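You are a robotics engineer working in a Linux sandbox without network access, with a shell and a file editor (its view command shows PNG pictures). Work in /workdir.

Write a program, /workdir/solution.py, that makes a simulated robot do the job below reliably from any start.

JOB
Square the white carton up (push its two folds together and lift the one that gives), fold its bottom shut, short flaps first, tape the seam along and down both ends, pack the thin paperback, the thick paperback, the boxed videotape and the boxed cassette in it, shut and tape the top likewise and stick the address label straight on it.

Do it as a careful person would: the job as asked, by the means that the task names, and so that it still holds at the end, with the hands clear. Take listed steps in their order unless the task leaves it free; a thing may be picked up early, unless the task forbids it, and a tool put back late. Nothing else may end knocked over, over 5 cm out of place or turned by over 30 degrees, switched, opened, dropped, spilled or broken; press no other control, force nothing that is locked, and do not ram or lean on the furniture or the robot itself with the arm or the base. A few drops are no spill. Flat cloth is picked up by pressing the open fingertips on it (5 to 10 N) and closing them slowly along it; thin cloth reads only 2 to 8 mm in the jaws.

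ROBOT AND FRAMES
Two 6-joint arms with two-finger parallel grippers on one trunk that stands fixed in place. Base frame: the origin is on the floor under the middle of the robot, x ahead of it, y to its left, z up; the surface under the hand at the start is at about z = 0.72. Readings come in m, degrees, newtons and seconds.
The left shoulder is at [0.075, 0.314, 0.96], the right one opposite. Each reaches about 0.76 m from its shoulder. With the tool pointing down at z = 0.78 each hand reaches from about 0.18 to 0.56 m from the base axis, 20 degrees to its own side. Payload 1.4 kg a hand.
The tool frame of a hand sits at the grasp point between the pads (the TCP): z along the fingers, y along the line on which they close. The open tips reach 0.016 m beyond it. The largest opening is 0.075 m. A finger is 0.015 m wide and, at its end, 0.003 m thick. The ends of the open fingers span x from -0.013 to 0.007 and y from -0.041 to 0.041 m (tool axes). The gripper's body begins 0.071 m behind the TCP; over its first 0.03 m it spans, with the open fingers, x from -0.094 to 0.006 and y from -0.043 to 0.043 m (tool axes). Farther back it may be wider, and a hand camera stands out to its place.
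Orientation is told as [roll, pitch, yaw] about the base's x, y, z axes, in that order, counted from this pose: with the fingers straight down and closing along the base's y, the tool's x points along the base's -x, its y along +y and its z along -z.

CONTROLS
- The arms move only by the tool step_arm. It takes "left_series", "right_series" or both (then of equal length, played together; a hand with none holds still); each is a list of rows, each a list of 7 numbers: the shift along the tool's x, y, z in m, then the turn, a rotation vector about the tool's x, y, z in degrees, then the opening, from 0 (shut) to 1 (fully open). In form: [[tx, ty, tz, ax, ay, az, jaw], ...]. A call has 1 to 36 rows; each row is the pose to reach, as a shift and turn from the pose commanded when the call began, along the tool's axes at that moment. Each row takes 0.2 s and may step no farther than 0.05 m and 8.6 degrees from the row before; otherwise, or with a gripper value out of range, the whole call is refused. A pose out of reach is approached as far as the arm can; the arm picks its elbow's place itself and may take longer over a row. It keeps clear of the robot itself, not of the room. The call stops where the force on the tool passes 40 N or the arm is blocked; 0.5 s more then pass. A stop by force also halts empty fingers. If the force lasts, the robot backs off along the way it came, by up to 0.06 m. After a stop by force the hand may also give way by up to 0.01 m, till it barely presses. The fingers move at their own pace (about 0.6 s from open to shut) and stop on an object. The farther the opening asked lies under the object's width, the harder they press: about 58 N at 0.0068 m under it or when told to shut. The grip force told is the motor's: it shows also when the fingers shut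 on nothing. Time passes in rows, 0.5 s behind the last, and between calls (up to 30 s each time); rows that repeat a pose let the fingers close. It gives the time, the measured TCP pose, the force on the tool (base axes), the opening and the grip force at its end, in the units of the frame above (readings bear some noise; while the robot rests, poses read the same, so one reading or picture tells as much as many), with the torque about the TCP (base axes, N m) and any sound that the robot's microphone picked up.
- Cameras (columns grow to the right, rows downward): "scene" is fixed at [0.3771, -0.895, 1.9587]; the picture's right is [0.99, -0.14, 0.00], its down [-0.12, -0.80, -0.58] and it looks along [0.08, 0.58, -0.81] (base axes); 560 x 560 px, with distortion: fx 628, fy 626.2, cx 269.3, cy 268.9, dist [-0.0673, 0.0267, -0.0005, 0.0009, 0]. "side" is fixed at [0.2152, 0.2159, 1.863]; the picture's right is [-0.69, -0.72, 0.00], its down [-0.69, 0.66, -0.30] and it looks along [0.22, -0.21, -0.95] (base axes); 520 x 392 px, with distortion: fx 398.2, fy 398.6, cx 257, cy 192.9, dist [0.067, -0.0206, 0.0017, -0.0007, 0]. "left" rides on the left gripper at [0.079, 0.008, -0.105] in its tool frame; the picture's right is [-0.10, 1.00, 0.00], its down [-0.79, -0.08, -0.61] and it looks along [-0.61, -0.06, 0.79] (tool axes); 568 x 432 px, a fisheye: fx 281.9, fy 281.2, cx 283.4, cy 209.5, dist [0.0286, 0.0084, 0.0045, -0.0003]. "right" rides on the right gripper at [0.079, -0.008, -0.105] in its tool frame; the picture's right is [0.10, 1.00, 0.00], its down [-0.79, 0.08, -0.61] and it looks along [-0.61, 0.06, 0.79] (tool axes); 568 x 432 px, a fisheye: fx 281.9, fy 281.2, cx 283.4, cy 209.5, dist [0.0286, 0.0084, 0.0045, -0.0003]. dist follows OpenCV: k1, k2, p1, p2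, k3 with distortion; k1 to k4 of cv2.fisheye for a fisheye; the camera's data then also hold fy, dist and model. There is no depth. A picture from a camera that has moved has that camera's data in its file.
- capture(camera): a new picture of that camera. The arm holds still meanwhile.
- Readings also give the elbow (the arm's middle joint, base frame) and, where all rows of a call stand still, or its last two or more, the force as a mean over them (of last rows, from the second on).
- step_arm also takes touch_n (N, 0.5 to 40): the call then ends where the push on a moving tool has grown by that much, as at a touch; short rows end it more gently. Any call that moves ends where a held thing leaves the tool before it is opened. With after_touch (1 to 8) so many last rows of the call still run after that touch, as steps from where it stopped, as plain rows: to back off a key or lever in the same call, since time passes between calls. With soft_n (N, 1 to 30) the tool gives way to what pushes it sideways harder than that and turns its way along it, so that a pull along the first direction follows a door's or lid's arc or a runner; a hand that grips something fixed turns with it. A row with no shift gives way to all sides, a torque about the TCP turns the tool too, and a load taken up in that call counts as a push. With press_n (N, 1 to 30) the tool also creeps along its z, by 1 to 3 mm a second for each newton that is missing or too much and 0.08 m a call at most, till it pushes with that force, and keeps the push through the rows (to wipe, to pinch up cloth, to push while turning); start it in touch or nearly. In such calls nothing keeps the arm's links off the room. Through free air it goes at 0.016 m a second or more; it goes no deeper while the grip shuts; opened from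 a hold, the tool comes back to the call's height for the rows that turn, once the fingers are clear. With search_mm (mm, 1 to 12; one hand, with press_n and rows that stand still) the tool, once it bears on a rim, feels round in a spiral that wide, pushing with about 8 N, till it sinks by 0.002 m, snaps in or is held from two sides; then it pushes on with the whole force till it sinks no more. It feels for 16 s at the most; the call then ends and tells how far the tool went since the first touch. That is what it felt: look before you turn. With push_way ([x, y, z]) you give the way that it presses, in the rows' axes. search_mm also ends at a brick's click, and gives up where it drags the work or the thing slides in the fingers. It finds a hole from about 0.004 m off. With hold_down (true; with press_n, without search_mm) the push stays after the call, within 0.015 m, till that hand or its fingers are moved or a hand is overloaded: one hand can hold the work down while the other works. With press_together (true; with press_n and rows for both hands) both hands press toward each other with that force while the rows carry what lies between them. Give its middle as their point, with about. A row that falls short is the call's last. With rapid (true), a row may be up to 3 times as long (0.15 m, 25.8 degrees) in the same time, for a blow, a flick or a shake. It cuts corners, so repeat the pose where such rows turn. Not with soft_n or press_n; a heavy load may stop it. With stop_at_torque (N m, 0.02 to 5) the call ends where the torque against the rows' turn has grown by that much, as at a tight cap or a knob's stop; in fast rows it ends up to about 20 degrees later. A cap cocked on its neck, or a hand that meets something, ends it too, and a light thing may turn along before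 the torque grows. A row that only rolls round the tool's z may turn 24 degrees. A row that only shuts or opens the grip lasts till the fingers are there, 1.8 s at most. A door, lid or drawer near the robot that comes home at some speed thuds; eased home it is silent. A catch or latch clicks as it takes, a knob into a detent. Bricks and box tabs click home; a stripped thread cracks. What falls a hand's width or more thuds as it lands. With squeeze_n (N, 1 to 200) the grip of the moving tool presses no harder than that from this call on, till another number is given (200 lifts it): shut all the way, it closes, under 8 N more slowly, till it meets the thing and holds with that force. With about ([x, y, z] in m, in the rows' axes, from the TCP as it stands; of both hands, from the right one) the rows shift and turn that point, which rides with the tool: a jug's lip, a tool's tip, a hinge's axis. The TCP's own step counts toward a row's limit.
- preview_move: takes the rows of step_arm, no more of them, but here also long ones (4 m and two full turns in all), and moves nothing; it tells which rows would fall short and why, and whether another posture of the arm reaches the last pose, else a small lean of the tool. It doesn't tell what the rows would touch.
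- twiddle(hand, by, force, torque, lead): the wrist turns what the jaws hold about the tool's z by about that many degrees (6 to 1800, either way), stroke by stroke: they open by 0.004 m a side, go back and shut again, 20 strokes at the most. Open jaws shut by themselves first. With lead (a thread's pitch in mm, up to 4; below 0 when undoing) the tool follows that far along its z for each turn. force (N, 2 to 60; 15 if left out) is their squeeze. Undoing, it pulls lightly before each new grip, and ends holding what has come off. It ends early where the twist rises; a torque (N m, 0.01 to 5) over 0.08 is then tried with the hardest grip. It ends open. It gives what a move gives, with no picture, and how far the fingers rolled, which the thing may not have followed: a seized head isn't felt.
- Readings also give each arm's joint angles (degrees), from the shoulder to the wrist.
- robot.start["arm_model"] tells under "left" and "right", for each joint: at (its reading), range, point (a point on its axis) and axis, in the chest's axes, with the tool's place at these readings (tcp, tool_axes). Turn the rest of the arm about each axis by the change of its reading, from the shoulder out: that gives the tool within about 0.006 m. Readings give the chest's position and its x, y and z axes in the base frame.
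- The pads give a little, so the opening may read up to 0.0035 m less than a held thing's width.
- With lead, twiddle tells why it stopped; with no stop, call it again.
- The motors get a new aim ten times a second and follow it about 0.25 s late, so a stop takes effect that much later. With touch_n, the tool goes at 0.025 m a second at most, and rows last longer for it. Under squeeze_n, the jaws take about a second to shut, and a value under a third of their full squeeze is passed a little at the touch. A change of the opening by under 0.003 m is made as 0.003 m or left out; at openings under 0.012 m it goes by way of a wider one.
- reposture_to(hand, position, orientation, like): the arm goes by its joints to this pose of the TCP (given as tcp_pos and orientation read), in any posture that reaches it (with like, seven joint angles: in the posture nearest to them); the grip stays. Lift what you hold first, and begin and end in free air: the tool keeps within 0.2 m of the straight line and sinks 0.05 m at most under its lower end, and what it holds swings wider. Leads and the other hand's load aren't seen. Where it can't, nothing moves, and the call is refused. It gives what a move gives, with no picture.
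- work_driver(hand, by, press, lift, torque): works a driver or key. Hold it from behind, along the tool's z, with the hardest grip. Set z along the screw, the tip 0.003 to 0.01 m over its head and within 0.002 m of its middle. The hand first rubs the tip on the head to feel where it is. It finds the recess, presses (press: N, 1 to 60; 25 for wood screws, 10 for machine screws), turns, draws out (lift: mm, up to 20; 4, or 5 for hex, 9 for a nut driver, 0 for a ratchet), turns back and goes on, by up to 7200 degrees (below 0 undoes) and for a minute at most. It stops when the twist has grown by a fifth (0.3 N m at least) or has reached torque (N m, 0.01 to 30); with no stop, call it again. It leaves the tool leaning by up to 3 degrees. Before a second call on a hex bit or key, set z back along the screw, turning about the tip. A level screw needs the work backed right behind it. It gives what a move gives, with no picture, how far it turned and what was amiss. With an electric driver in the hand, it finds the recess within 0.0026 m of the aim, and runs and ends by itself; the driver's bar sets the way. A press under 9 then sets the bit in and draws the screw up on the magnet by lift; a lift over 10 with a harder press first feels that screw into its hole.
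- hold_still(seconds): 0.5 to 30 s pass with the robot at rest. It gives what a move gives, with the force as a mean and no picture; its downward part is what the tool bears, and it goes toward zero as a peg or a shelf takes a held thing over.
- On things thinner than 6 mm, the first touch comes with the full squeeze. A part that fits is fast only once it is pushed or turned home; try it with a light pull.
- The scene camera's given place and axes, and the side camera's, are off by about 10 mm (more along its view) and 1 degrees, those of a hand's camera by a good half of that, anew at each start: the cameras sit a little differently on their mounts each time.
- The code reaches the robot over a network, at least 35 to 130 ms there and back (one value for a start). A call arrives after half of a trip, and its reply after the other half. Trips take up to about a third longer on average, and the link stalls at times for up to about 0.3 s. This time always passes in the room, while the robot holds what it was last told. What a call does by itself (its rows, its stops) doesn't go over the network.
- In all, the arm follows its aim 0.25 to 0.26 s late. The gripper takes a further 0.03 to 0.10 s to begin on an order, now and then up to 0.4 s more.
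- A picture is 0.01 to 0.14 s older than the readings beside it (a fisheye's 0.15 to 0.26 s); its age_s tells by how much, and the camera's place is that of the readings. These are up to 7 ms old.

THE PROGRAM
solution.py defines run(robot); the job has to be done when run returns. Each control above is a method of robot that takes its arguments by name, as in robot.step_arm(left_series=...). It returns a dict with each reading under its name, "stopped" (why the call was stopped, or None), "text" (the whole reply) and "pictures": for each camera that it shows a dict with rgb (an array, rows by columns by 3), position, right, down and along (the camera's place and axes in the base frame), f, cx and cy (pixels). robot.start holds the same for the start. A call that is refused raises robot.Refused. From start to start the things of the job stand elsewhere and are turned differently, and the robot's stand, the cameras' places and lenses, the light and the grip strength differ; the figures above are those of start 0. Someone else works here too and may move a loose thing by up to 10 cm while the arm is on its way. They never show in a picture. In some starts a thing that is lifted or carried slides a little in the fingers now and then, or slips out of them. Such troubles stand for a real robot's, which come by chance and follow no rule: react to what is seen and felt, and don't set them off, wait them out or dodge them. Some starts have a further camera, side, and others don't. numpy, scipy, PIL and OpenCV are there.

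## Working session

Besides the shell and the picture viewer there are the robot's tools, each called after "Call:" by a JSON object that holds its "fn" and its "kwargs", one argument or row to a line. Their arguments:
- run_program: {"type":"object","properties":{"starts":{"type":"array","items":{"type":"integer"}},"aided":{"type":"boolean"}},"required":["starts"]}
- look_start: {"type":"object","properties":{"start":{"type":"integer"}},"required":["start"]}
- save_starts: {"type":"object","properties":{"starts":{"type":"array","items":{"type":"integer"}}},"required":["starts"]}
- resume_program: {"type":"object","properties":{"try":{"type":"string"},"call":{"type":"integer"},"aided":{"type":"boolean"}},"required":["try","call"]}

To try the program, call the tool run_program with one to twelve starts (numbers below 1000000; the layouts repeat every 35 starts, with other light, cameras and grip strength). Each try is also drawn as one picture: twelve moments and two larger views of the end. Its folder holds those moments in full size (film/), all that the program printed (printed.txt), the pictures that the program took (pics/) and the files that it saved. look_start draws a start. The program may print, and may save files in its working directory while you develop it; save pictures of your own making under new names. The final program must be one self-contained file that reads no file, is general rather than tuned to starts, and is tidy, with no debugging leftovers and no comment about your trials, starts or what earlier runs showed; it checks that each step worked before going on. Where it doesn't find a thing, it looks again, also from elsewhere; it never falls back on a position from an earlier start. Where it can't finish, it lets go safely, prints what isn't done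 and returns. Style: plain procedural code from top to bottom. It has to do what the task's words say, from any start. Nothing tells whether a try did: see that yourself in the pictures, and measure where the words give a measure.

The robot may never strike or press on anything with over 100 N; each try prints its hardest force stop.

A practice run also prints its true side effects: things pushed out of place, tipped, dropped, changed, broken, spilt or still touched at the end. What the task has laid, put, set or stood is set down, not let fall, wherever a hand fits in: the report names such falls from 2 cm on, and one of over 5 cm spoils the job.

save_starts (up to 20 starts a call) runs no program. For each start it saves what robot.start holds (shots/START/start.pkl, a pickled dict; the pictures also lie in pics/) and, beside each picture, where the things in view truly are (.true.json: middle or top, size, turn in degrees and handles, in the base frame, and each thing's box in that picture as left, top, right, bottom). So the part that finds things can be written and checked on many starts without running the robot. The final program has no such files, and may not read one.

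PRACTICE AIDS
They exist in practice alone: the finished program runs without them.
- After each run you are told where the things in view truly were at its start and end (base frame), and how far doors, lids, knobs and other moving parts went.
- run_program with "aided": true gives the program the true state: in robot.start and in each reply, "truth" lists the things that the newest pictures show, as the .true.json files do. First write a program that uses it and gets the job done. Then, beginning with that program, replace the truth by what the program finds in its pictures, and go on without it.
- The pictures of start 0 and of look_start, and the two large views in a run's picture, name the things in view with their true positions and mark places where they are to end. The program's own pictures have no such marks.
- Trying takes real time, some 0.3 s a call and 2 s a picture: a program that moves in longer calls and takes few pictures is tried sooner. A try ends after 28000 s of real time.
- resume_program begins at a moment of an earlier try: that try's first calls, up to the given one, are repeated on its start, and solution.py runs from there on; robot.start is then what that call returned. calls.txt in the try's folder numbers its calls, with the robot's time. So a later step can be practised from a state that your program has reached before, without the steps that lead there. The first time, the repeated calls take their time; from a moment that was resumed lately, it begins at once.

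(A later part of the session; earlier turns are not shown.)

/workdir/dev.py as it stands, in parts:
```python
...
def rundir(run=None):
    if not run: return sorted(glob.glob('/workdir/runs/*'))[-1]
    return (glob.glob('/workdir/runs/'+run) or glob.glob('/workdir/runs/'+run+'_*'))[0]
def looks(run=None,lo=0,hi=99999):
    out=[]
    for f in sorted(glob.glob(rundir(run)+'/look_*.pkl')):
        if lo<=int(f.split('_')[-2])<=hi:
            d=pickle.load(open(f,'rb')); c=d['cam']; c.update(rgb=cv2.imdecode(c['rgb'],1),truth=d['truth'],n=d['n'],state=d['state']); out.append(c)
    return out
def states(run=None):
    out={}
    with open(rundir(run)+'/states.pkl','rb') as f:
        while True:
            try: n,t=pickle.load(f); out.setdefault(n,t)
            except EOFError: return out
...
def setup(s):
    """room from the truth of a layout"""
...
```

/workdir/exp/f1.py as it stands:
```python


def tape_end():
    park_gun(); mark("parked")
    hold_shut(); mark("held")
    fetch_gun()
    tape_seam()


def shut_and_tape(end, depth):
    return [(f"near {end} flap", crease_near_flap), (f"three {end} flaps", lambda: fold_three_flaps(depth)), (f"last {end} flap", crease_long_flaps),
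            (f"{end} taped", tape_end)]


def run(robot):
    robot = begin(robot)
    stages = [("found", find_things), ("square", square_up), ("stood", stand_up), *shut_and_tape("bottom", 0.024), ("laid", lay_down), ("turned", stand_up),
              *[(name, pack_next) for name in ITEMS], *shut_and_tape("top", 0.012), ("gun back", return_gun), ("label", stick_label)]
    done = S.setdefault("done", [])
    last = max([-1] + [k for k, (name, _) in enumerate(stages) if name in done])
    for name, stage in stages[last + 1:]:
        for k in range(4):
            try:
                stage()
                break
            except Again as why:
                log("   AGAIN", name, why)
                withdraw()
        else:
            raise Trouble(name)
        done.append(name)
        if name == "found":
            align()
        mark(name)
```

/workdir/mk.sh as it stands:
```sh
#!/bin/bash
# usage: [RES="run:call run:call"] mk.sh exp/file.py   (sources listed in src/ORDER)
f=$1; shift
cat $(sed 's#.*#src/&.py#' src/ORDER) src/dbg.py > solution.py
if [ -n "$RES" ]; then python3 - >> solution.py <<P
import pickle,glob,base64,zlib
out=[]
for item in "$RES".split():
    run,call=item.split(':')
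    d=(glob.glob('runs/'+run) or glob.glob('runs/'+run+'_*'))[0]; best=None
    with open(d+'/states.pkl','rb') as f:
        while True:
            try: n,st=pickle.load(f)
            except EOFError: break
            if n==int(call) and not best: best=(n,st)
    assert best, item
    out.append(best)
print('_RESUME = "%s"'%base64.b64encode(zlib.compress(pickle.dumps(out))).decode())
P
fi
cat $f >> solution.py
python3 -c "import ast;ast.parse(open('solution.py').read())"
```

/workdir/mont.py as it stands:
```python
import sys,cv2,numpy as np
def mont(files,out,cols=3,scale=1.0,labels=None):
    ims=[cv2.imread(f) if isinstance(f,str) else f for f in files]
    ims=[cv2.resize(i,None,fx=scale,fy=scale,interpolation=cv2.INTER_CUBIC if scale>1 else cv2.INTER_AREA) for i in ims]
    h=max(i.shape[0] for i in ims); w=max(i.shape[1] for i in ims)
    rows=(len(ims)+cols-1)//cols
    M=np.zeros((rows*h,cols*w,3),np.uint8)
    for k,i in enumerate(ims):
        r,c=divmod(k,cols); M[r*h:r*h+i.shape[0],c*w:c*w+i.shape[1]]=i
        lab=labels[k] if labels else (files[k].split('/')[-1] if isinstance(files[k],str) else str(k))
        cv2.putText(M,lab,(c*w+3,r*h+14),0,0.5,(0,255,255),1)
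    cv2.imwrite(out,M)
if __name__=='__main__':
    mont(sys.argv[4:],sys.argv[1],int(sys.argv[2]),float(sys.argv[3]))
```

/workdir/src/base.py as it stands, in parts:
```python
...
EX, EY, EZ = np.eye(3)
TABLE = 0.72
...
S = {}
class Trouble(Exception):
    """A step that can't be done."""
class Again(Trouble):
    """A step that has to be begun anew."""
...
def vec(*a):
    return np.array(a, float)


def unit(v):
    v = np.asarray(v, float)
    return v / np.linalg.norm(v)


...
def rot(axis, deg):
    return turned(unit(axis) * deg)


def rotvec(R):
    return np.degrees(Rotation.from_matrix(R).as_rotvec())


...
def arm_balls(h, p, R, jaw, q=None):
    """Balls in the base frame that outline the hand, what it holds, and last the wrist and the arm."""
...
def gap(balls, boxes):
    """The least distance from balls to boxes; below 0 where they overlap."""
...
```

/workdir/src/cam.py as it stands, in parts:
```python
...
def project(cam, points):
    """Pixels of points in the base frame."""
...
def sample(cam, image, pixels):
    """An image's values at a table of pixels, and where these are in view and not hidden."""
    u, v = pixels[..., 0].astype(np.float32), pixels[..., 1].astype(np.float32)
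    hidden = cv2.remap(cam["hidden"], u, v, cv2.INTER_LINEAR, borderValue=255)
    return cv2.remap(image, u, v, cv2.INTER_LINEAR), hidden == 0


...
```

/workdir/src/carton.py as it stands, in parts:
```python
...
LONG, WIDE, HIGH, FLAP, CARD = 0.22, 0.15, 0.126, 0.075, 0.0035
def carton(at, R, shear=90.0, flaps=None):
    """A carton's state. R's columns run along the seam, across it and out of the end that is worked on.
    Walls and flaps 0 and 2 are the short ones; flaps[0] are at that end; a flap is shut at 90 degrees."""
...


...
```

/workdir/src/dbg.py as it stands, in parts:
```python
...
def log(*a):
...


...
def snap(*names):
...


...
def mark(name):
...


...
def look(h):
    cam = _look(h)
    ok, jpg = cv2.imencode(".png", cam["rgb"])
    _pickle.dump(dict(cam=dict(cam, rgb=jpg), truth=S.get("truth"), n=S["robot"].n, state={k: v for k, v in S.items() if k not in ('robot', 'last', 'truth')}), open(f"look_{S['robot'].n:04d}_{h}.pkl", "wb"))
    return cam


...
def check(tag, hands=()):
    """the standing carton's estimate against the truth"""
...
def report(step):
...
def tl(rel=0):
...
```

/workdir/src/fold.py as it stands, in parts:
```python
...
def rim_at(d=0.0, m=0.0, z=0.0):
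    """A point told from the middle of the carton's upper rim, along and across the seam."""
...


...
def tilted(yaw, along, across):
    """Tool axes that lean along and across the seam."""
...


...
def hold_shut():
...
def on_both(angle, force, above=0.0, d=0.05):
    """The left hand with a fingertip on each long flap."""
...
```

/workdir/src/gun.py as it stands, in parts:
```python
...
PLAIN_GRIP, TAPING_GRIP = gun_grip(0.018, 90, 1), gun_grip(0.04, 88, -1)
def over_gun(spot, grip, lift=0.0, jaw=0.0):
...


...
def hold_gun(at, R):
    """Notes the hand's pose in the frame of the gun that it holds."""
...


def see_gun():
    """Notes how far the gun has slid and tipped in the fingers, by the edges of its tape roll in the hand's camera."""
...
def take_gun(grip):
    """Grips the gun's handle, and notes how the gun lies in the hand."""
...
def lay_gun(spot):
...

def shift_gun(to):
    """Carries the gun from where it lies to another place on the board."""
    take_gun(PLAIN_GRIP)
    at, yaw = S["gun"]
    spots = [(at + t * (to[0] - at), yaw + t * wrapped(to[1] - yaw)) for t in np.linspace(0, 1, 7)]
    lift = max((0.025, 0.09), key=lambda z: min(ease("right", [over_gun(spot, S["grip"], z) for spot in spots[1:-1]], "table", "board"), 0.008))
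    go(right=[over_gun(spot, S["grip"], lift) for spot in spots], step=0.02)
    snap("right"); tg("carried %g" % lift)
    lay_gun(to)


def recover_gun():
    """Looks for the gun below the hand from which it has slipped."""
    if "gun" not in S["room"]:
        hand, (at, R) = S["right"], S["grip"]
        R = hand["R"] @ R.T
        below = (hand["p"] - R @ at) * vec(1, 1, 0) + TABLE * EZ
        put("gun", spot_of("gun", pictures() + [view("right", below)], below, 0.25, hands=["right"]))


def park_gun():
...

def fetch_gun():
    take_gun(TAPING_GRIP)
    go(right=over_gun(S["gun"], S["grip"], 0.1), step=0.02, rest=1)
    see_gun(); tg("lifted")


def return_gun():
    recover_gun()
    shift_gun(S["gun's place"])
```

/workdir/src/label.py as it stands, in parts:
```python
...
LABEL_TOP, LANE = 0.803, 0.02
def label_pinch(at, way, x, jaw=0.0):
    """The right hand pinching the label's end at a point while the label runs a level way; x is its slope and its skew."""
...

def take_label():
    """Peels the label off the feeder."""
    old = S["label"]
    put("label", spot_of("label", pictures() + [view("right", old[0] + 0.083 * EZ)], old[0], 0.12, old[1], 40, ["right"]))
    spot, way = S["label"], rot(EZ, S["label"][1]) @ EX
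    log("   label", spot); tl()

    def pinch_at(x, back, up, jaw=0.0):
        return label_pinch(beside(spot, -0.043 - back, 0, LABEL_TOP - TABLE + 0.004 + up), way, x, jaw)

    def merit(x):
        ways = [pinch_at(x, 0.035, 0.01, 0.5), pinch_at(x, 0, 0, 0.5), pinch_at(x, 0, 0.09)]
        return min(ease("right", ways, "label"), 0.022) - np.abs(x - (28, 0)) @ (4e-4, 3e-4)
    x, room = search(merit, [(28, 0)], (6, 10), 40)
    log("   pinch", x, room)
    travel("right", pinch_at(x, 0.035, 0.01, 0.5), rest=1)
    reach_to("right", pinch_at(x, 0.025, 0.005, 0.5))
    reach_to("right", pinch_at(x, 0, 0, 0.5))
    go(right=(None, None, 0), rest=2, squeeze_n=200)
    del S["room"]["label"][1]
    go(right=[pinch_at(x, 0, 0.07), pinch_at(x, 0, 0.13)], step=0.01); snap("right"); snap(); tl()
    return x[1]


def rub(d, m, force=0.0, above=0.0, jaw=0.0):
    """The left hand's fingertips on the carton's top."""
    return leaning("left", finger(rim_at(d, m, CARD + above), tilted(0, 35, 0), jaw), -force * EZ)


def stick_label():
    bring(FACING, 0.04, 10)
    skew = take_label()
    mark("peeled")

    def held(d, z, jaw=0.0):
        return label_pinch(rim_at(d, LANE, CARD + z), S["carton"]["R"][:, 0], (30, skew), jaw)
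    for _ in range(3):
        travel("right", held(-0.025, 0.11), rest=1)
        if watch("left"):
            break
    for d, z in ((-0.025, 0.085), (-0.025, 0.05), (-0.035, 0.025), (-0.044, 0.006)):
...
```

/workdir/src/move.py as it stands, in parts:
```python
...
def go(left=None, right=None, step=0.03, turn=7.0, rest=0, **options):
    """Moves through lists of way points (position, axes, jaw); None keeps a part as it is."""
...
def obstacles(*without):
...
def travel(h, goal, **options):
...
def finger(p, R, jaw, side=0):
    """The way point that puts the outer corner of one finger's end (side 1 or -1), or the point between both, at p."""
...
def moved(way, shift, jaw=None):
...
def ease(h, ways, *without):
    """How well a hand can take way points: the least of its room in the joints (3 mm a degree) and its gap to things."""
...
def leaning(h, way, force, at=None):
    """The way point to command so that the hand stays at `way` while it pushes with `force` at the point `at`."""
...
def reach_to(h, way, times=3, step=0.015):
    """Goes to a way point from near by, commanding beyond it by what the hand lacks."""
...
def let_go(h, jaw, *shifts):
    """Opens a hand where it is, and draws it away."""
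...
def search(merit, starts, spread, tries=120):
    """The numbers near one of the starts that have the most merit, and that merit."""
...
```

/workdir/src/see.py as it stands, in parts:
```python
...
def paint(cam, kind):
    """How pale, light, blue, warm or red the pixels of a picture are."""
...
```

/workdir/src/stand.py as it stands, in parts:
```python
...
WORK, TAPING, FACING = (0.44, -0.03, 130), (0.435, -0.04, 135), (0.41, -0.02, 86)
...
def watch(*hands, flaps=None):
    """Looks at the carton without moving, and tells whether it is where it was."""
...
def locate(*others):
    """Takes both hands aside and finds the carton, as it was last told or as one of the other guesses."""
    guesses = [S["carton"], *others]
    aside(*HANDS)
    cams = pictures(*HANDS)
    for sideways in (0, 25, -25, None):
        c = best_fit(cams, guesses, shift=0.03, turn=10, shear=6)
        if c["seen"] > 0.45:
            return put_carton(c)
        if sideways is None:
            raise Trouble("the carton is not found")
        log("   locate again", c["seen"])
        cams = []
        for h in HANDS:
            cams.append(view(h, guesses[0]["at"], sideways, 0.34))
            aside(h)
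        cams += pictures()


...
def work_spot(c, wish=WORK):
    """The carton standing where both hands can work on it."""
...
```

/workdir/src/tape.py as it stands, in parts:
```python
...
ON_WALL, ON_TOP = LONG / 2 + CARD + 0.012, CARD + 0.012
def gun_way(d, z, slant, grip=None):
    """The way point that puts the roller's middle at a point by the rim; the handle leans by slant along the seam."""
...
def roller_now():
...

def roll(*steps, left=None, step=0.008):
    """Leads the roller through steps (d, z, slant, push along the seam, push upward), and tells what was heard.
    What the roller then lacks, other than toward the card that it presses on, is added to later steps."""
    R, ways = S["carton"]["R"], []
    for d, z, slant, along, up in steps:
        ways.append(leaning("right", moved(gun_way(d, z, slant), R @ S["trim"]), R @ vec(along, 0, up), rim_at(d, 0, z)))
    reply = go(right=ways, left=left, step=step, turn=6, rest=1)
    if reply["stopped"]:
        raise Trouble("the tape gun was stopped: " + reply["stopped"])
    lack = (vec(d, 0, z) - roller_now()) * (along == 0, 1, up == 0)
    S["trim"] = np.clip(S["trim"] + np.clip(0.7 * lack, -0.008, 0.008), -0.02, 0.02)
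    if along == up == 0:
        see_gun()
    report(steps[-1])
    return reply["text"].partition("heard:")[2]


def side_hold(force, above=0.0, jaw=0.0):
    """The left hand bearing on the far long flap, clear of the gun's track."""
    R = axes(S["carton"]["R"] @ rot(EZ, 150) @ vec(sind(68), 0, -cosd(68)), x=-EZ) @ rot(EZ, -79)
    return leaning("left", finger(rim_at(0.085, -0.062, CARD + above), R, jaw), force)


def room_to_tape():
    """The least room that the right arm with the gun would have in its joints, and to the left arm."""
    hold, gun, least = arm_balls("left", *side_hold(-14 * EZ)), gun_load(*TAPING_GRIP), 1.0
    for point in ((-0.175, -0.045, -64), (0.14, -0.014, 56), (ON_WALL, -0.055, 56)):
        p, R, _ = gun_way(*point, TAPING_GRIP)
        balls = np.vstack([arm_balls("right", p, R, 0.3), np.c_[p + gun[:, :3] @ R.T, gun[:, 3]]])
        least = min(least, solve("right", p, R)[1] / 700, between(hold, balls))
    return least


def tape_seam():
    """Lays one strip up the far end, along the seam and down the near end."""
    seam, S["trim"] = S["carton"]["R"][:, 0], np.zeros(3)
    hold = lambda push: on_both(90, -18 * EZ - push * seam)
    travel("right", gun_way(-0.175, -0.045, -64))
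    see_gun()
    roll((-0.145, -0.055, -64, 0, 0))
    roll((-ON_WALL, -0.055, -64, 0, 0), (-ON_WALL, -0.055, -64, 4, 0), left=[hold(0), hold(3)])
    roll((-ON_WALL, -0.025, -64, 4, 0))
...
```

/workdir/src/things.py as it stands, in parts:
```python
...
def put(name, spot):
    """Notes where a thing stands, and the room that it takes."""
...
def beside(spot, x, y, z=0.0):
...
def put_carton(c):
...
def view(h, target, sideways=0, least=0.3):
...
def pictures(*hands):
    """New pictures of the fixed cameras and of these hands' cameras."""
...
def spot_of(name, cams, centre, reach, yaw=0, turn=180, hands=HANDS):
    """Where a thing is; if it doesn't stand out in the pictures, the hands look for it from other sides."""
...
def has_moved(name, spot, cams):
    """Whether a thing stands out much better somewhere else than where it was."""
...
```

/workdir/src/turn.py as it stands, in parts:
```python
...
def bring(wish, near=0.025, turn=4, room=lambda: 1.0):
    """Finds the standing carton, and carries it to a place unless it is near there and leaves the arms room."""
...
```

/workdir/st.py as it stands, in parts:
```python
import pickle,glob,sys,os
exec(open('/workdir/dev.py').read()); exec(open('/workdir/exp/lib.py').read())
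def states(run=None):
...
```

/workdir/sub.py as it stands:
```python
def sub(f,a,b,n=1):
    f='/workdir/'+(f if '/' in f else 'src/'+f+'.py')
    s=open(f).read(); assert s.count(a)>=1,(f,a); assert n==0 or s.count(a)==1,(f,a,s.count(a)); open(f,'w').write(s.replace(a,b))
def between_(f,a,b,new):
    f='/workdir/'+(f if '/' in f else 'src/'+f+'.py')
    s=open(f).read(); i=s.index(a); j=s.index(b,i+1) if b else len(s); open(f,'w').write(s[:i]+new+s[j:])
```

```bash
cd /workdir; cat > /tmp/a.py <<'E'
exec(open('/workdir/dev.py').read())
for sl in (-64,-56):
  o=[]
  for s in range(35):
    setup(s)
    c=carton((0.44,0,0.785),rot(EZ,130),90,[[90,88,90,88],[90]*4])
    c=work_spot(c,TAPING); put_carton(c)
    hold_gun(*TAPING_GRIP); del S['room']['gun']
    g=min(gap(arm_balls('right',*gun_way(*p)[:2],0.3),obstacles('carton')) for p in ((-0.175,-0.045,sl),(-0.145,-0.055,sl),(-ON_WALL,-0.055,sl)))
    S['right']['load']=[]
    o.append(f"{s}:{1000*g:.0f}/{1000*room_to_tape():.0f}")
  print(sl,' '.join(o))
E
python3 /tmp/a.py
```

```text
-64 0:14/20 1:6/20 2:13/20 3:14/20 4:14/20 5:13/20 6:14/10 7:7/20 8:6/20 9:9/20 10:13/20 11:7/20 12:9/20 13:6/19 14:7/20 15:6/20 16:14/20 17:11/20 18:14/20 19:14/20 20:12/20 21:6/20 22:8/20 23:14/20 24:6/20 25:14/20 26:10/20 27:6/20 28:6/20 29:6/20 30:14/20 31:6/20 32:9/20 33:9/20 34:14/20
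-56 0:30/20 1:22/20 2:28/20 3:30/20 4:30/20 5:28/20 6:29/10 7:25/20 8:22/20 9:26/20 10:29/20 11:22/20 12:26/20 13:22/19 14:24/20 15:22/20 16:30/20 17:26/20 18:30/20 19:30/20 20:28/20 21:22/20 22:25/20 23:30/20 24:22/20 25:30/20 26:28/20 27:22/20 28:22/20 29:22/20 30:30/20 31:22/20 32:26/20 33:26/20 34:30/20
```

```bash
cd /workdir; cat > /tmp/e.py <<'E'
exec(open('/workdir/sub.py').read())
between_('tape','def roll(','def side_hold','''def roll(*steps, hold=(), step=0.008):
    """Leads the roller through steps (d, z, slant, push along the seam, push upward), and tells what was heard.
    What the roller then lacks, other than toward the card that it presses on, is added to later steps."""
    R, ways = S["carton"]["R"], []
    for d, z, slant, along, up in steps:
        ways.append(leaning("right", moved(gun_way(d, z, slant), R @ S["trim"]), R @ vec(along, 0, up), rim_at(d, 0, z)))
    reply = go(right=ways, left=list(hold) or S["hold"], step=step, turn=6, rest=1)
    S["hold"] = (S["hold"], *hold)[-1]
    see_gun()
    if reply["stopped"]:
        S["trim"] = 0.5 * S["trim"]
    else:
        lack = (vec(d, 0, z) - roller_now()) * (along == 0, 1, up == 0)
        S["trim"] = np.clip(S["trim"] + np.clip(0.7 * lack, -0.008, 0.008), -0.02, 0.02)
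    report(steps[-1])
    return reply["text"].partition("heard:")[2]


''')
s=open('src/tape.py').read()
s=s[:s.index('def tape_seam')]+'''def fetch_gun():
    """Brings the gun to the carton's far end; if it slides or tips in the fingers on the way, it is laid down and taken anew."""
    def held_well():
        see_gun()
        at, R = S["grip"]
        return abs(at[0] - TAPING_GRIP[0][0]) < 0.013 and np.linalg.norm(rotvec(R @ TAPING_GRIP[1].T)) < 10
    for _ in range(4):
        take_gun(TAPING_GRIP)
        go(right=over_gun(S["gun"], S["grip"], 0.1), step=0.02, rest=1)
        if held_well():
            travel("right", gun_way(-0.175, -0.045, -59), rest=1)
            if held_well():
                return
        park_held_gun()
    raise Trouble("the tape gun doesn't stay in the fingers")


def tape_far_end():
    seam = S["carton"]["R"][:, 0]
    S["trim"], S["hold"] = np.zeros(3), on_both(90, -18 * EZ)
    roll((-0.145, -0.055, -59, 0, 0))
    roll((-ON_WALL, -0.055, -59, 0, 0), (-ON_WALL, -0.055, -59, 4, 0), hold=[S["hold"], on_both(90, -18 * EZ - 3 * seam)])
    roll((-ON_WALL, -0.025, -59, 4, 0))
    roll((-ON_WALL, 0.003, -58, 3.5, 0))
    roll((-0.135, 0.008, -56, 0, 0), (-0.13, 0.03, -40, 0, 0), (-0.102, 0.033, 0, 0, 0), hold=[on_both(90, -18 * EZ)], step=0.015)


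def tape_along():
    """Rolls along the seam; half way, the left hand moves from the seam to the side."""
    for d in (-0.1, -0.092, -0.084):
        roll((d, 0.033, 0, 0, 0), (d, ON_TOP, 0, 0, 0), (d, ON_TOP, 0, 0, -4))
        if roller_now()[0] > -0.112:
            break
        roll((-0.125, 0.035, 0, 0, 0))
    for d in (-0.07, -0.03, 0.015):
        roll((d, ON_TOP, 3, 0, -4))
    go(left=[on_both(90, 0 * EZ, 0.01, 0.085), on_both(90, 0 * EZ, 0.035, 0.13)])
    travel("left", side_hold(0 * EZ, 0.035))
    S["hold"] = side_hold(-14 * EZ)
    go(left=[side_hold(0 * EZ, 0.004), S["hold"]], step=0.012, rest=1)
    watch(); check("hold", ["left"]); mark("hold")
    for d, slant in ((0.06, 12), (0.11, 20)):
        roll((d, ON_TOP, slant, 0, -4))


def tape_near_end():
    """Rolls down the near end, and tips the gun till its blade cuts the tape."""
    roll((0.112, 0.028, 24, 0, 0), (0.138, 0.022, 42, 0, 0), (0.14, -0.014, 56, 0, 0), step=0.015)
    roll((ON_WALL, -0.014, 56, 0, 0), (ON_WALL, -0.014, 56, -4, 0), hold=[S["hold"], side_hold(-14 * EZ + 2.5 * S["carton"]["R"][:, 0])])
    for z in (-0.035, -0.055):
        roll((ON_WALL, z, 56, -4, 0))
    for slant in (28, 20, 12):
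        heard = roll((ON_WALL, -0.055, slant + 16, -3, 0), (ON_WALL, -0.055, slant, -3, 0))
        heard += roll((0.145, -0.055, slant, 0, 0), hold=[side_hold(-14 * EZ)])
        if "snap" in heard:
            break
    roll((0.15, -0.045, 30, 0, 0), (0.145, 0.04, 20, 0, 0), (-0.04, 0.08, 0, 0, 0), step=0.02)
    free = side_hold(0 * EZ, 0.012, 0.1)
    go(left=[side_hold(0 * EZ, 0.004), free, moved(free, 0.03 * (EZ - 2 * free[1][:, 2]))], step=0.015)


def brown(points, out):
    """The part of some points on a face of the carton, of those in view, at which tape shows in the last pictures."""
    shown = seen = np.zeros(len(points), bool)
    across = vec(-0.05, 0, 0.05)[:, None] * S["carton"]["R"][:, 1]
    for cam in S["cams"]:
        values, clear = sample(cam, paint(cam, "warm"), project(cam, points[:, None] + across))
        clear = clear.all(1) & (unit(cam["at"] - points[0]) @ out > 0.2)
        shown, seen = shown | clear & (values[:, 1] - values[:, ::2].min(1) > 0.3), seen | clear
    return shown.sum() / seen.sum() if seen.any() else None


def tape_seam():
    """Lays one strip up the far end, along the seam and down the near end."""
    park_gun(); mark("parked")
    hold_shut(); mark("held")
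    fetch_gun()
    tape_far_end()
    tape_along()
    tape_near_end()
    park_held_gun()
    locate(); check("off")
    seam, _, up = S["carton"]["R"].T
    parts = [brown(np.array([rim_at(d, 0, CARD) for d in np.linspace(-0.1, 0.1, 21)]), up)]
    parts += [brown(np.array([rim_at(side * (LONG / 2 + CARD), 0, z) for z in np.linspace(-0.036, -0.008, 8)]), side * seam) for side in (-1, 1)]
    log("   brown", parts)
    if any(part is not None and part < 0.7 for part in parts) or S["carton"]["flaps"][0, 1::2].min() < 70:
        raise Again("the tape doesn't lie along the seam and down both ends")
'''
s=s.replace("(-0.175, -0.045, -64)","(-0.175, -0.045, -59)")
open('src/tape.py','w').write(s)
between_('gun','def fetch_gun():','def return_gun','')
sub('gun','''def shift_gun(to):''','''def park_held_gun():
    see_gun()
    travel("right", over_gun(S["parking"], S["grip"], 0.07), rest=1)
    see_gun()
    lay_gun(S["parking"])


def shift_gun(to):''')
sub('gun','''    """Looks for the gun below the hand from which it has slipped."""
    if "gun" not in S["room"]:''','''    """Lays the gun down if it is still held, or looks for it below the hand from which it has slipped."""
    if S["right"]["load"]:
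        park_held_gun()
    if "gun" not in S["room"]:''')
sub('stand','''        if c["seen"] > 0.45:
            return put_carton(c)''','''        if c["seen"] > 0.45:
            S["cams"] = cams
            return put_carton(c)''')
s=open('src/label.py').read()
s=s[:s.index('def take_label')]+'''def take_label():
    """Peels the label off the feeder, and tells how it is skewed in the fingers."""
    def pinch_at(x, back, up, jaw=0.0):
        return label_pinch(beside(S["label"], -0.043 - back, 0, LABEL_TOP - TABLE + 0.004 + up), rot(EZ, S["label"][1]) @ EX, x, jaw)

    def merit(x):
        ways = [pinch_at(x, 0.035, 0.01, 0.5), pinch_at(x, 0, 0, 0.5), pinch_at(x, 0, 0.09)]
        return min(ease("right", ways, "label"), 0.022) - np.abs(x - (28, 0)) @ (4e-4, 3e-4)
    for k in range(5):
        old = S["label"]
        put("label", spot_of("label", pictures() + [view("right", old[0] + 0.083 * EZ)], old[0], 0.12, old[1], 40, ["right"]))
        log("   label", S["label"]); tl()
        x, room = search(merit, [(28, 0)], (6, 10), 40)
        log("   pinch", x, room)
        travel("right", pinch_at(x, 0.035, 0.01, 0.5), rest=1)
        if k < 2 and has_moved("label", S["label"], pictures()):
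            continue
        reach_to("right", pinch_at(x, 0.025, 0.005, 0.5))
        reach_to("right", pinch_at(x, -0.002 * k, 0, 0.5))
        go(right=(None, None, 0), rest=2, squeeze_n=200)
        if S["right"]["width"] > 0.0001:
            go(right=[pinch_at(x, 0, 0.07), pinch_at(x, 0, 0.13)], step=0.01); snap("right"); snap(); tl()
            if S["right"]["width"] > 0.0001:
                del S["room"]["label"][1]
                return x[1]
        let_go("right", 0.5, -0.04 * S["right"]["R"][:, 2])
    raise Trouble("the label is not peeled off")


def rub(d, m, force=0.0, above=0.0, jaw=0.0):
    """The left hand's fingertips on the carton's top."""
    return leaning("left", finger(rim_at(d, m, CARD + above), tilted(0, 35, 0), jaw), -force * EZ)


def stick_label():
    """The right hand lays the label on the carton and then holds that still; the left hand smooths the label down."""
    bring(FACING, 0.04, 10)
    skew = take_label()
    mark("peeled")

    def held(d, z, jaw=0.0):
        return label_pinch(rim_at(d, LANE, CARD + z), S["carton"]["R"][:, 0], (30, skew), jaw)
    for _ in range(3):
        travel("right", held(-0.025, 0.11), rest=1)
        if watch("left"):
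            break
    for d, z in ((-0.025, 0.085), (-0.025, 0.05), (-0.035, 0.025), (-0.044, 0.006)):
        reach_to("right", held(d, z), 1)
    snap("left"); snap(); tl(1)
    travel("left", rub(0.03, LANE, 0, 0.03))
    go(left=[rub(0.03, LANE), rub(0.03, LANE, 5)], step=0.01, rest=2)
    go(right=[held(-0.044, 0.011, 0.17)] * 3 + [held(-0.09, 0.014, 0.17)] + [held(-0.09, 0.014)] * 3 + [leaning("right", held(-0.09, 0.002), -10 * EZ)], step=0.008)
    go(left=[rub(0.03, LANE), rub(0.03, LANE, 0, 0.025)])
    for jaw in (0, 0.65):
        go(left=[rub(-0.052, LANE, 0, 0.025, jaw)], rest=1)
        go(left=[rub(-0.052, LANE, 0, 0, jaw), rub(-0.052, LANE, 4, 0, jaw), rub(0.07, LANE, 4, 0, jaw), rub(0.07, LANE, 0, 0.025, jaw)], step=0.01)
    go(right=[held(-0.09, 0.004), held(-0.11, 0.04)], step=0.012)
    locate(); check("labelled"); tl(1)
    showing = brown(np.array([rim_at(d, 0, CARD) for d in np.linspace(-0.035, 0.035, 8)]), EZ)
    log("   showing", showing)
    if showing:
        raise Trouble("the label doesn't lie on the carton")
'''
open('src/label.py','w').write(s)
sub('dbg',"if k not in ('robot', 'last', 'truth')","if k not in ('robot', 'last', 'truth', 'cams')")
s=open('exp/f1.py').read()
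s=s[s.index('\n\ndef shut_and_tape'):].replace('tape_end','tape_seam')
open('exp/f1.py','w').write(s)
E
python3 /tmp/e.py; cat > /tmp/a.py <<'E'
exec(open('/workdir/dev.py').read())
for r in ('091_start2','091_start4','091_start5'):
  import re
  t=open(rundir(r)+'/log.txt').read()
  st=states(r)
  for name,n in re.findall(r'mark (\w+ taped|label|last \w+ flap) call (\d+)',t):
    n=int(n); S.update(st[n]); S['cams']=looks(r,n-3,n)
    seam, _, up = S["carton"]["R"].T
    parts = [brown(np.array([rim_at(d, 0, CARD) for d in np.linspace(-0.1, 0.1, 21)]), up)]
    parts += [brown(np.array([rim_at(side * (LONG / 2 + CARD), 0, z) for z in np.linspace(-0.036, -0.008, 8)]), side * seam) for side in (-1, 1)]
    print(r,name,len(S['cams']),[p if p is None else round(p,2) for p in parts],brown(np.array([rim_at(d, 0, CARD) for d in np.linspace(-0.035, 0.035, 8)]), EZ))
E
python3 /tmp/a.py; ./mk.sh exp/f1.py
```

```text
091_start2 last bottom flap 4 [np.float64(0.0), None, np.float64(0.0)] 0.0
091_start2 bottom taped 4 [np.float64(1.0), None, None] 1.0
091_start2 last top flap 4 [np.float64(0.0), None, np.float64(0.0)] 0.0
091_start2 top taped 4 [np.float64(1.0), None, np.float64(1.0)] 1.0
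091_start2 label 4 [np.float64(0.76), np.float64(0.88), None] 1.0
091_start4 last bottom flap 4 [np.float64(0.0), np.float64(0.0), np.float64(0.0)] 0.0
091_start4 bottom taped 4 [np.float64(1.0), np.float64(1.0), np.float64(0.0)] 1.0
091_start4 last top flap 4 [np.float64(0.0), np.float64(0.0), np.float64(0.0)] 0.0
091_start4 top taped 4 [np.float64(1.0), np.float64(1.0), np.float64(1.0)] 1.0
091_start4 label 4 [np.float64(0.48), np.float64(1.0), None] 0.0
091_start5 last bottom flap 4 [np.float64(0.0), np.float64(0.0), np.float64(0.0)] 0.0
091_start5 bottom taped 4 [np.float64(1.0), np.float64(1.0), None] 1.0
091_start5 last top flap 4 [np.float64(0.0), np.float64(0.0), np.float64(0.0)] 0.0
091_start5 top taped 4 [np.float64(1.0), np.float64(1.0), np.float64(1.0)] 1.0
091_start5 label 4 [np.float64(0.48), np.float64(1.0), np.float64(1.0)] 0.0
```

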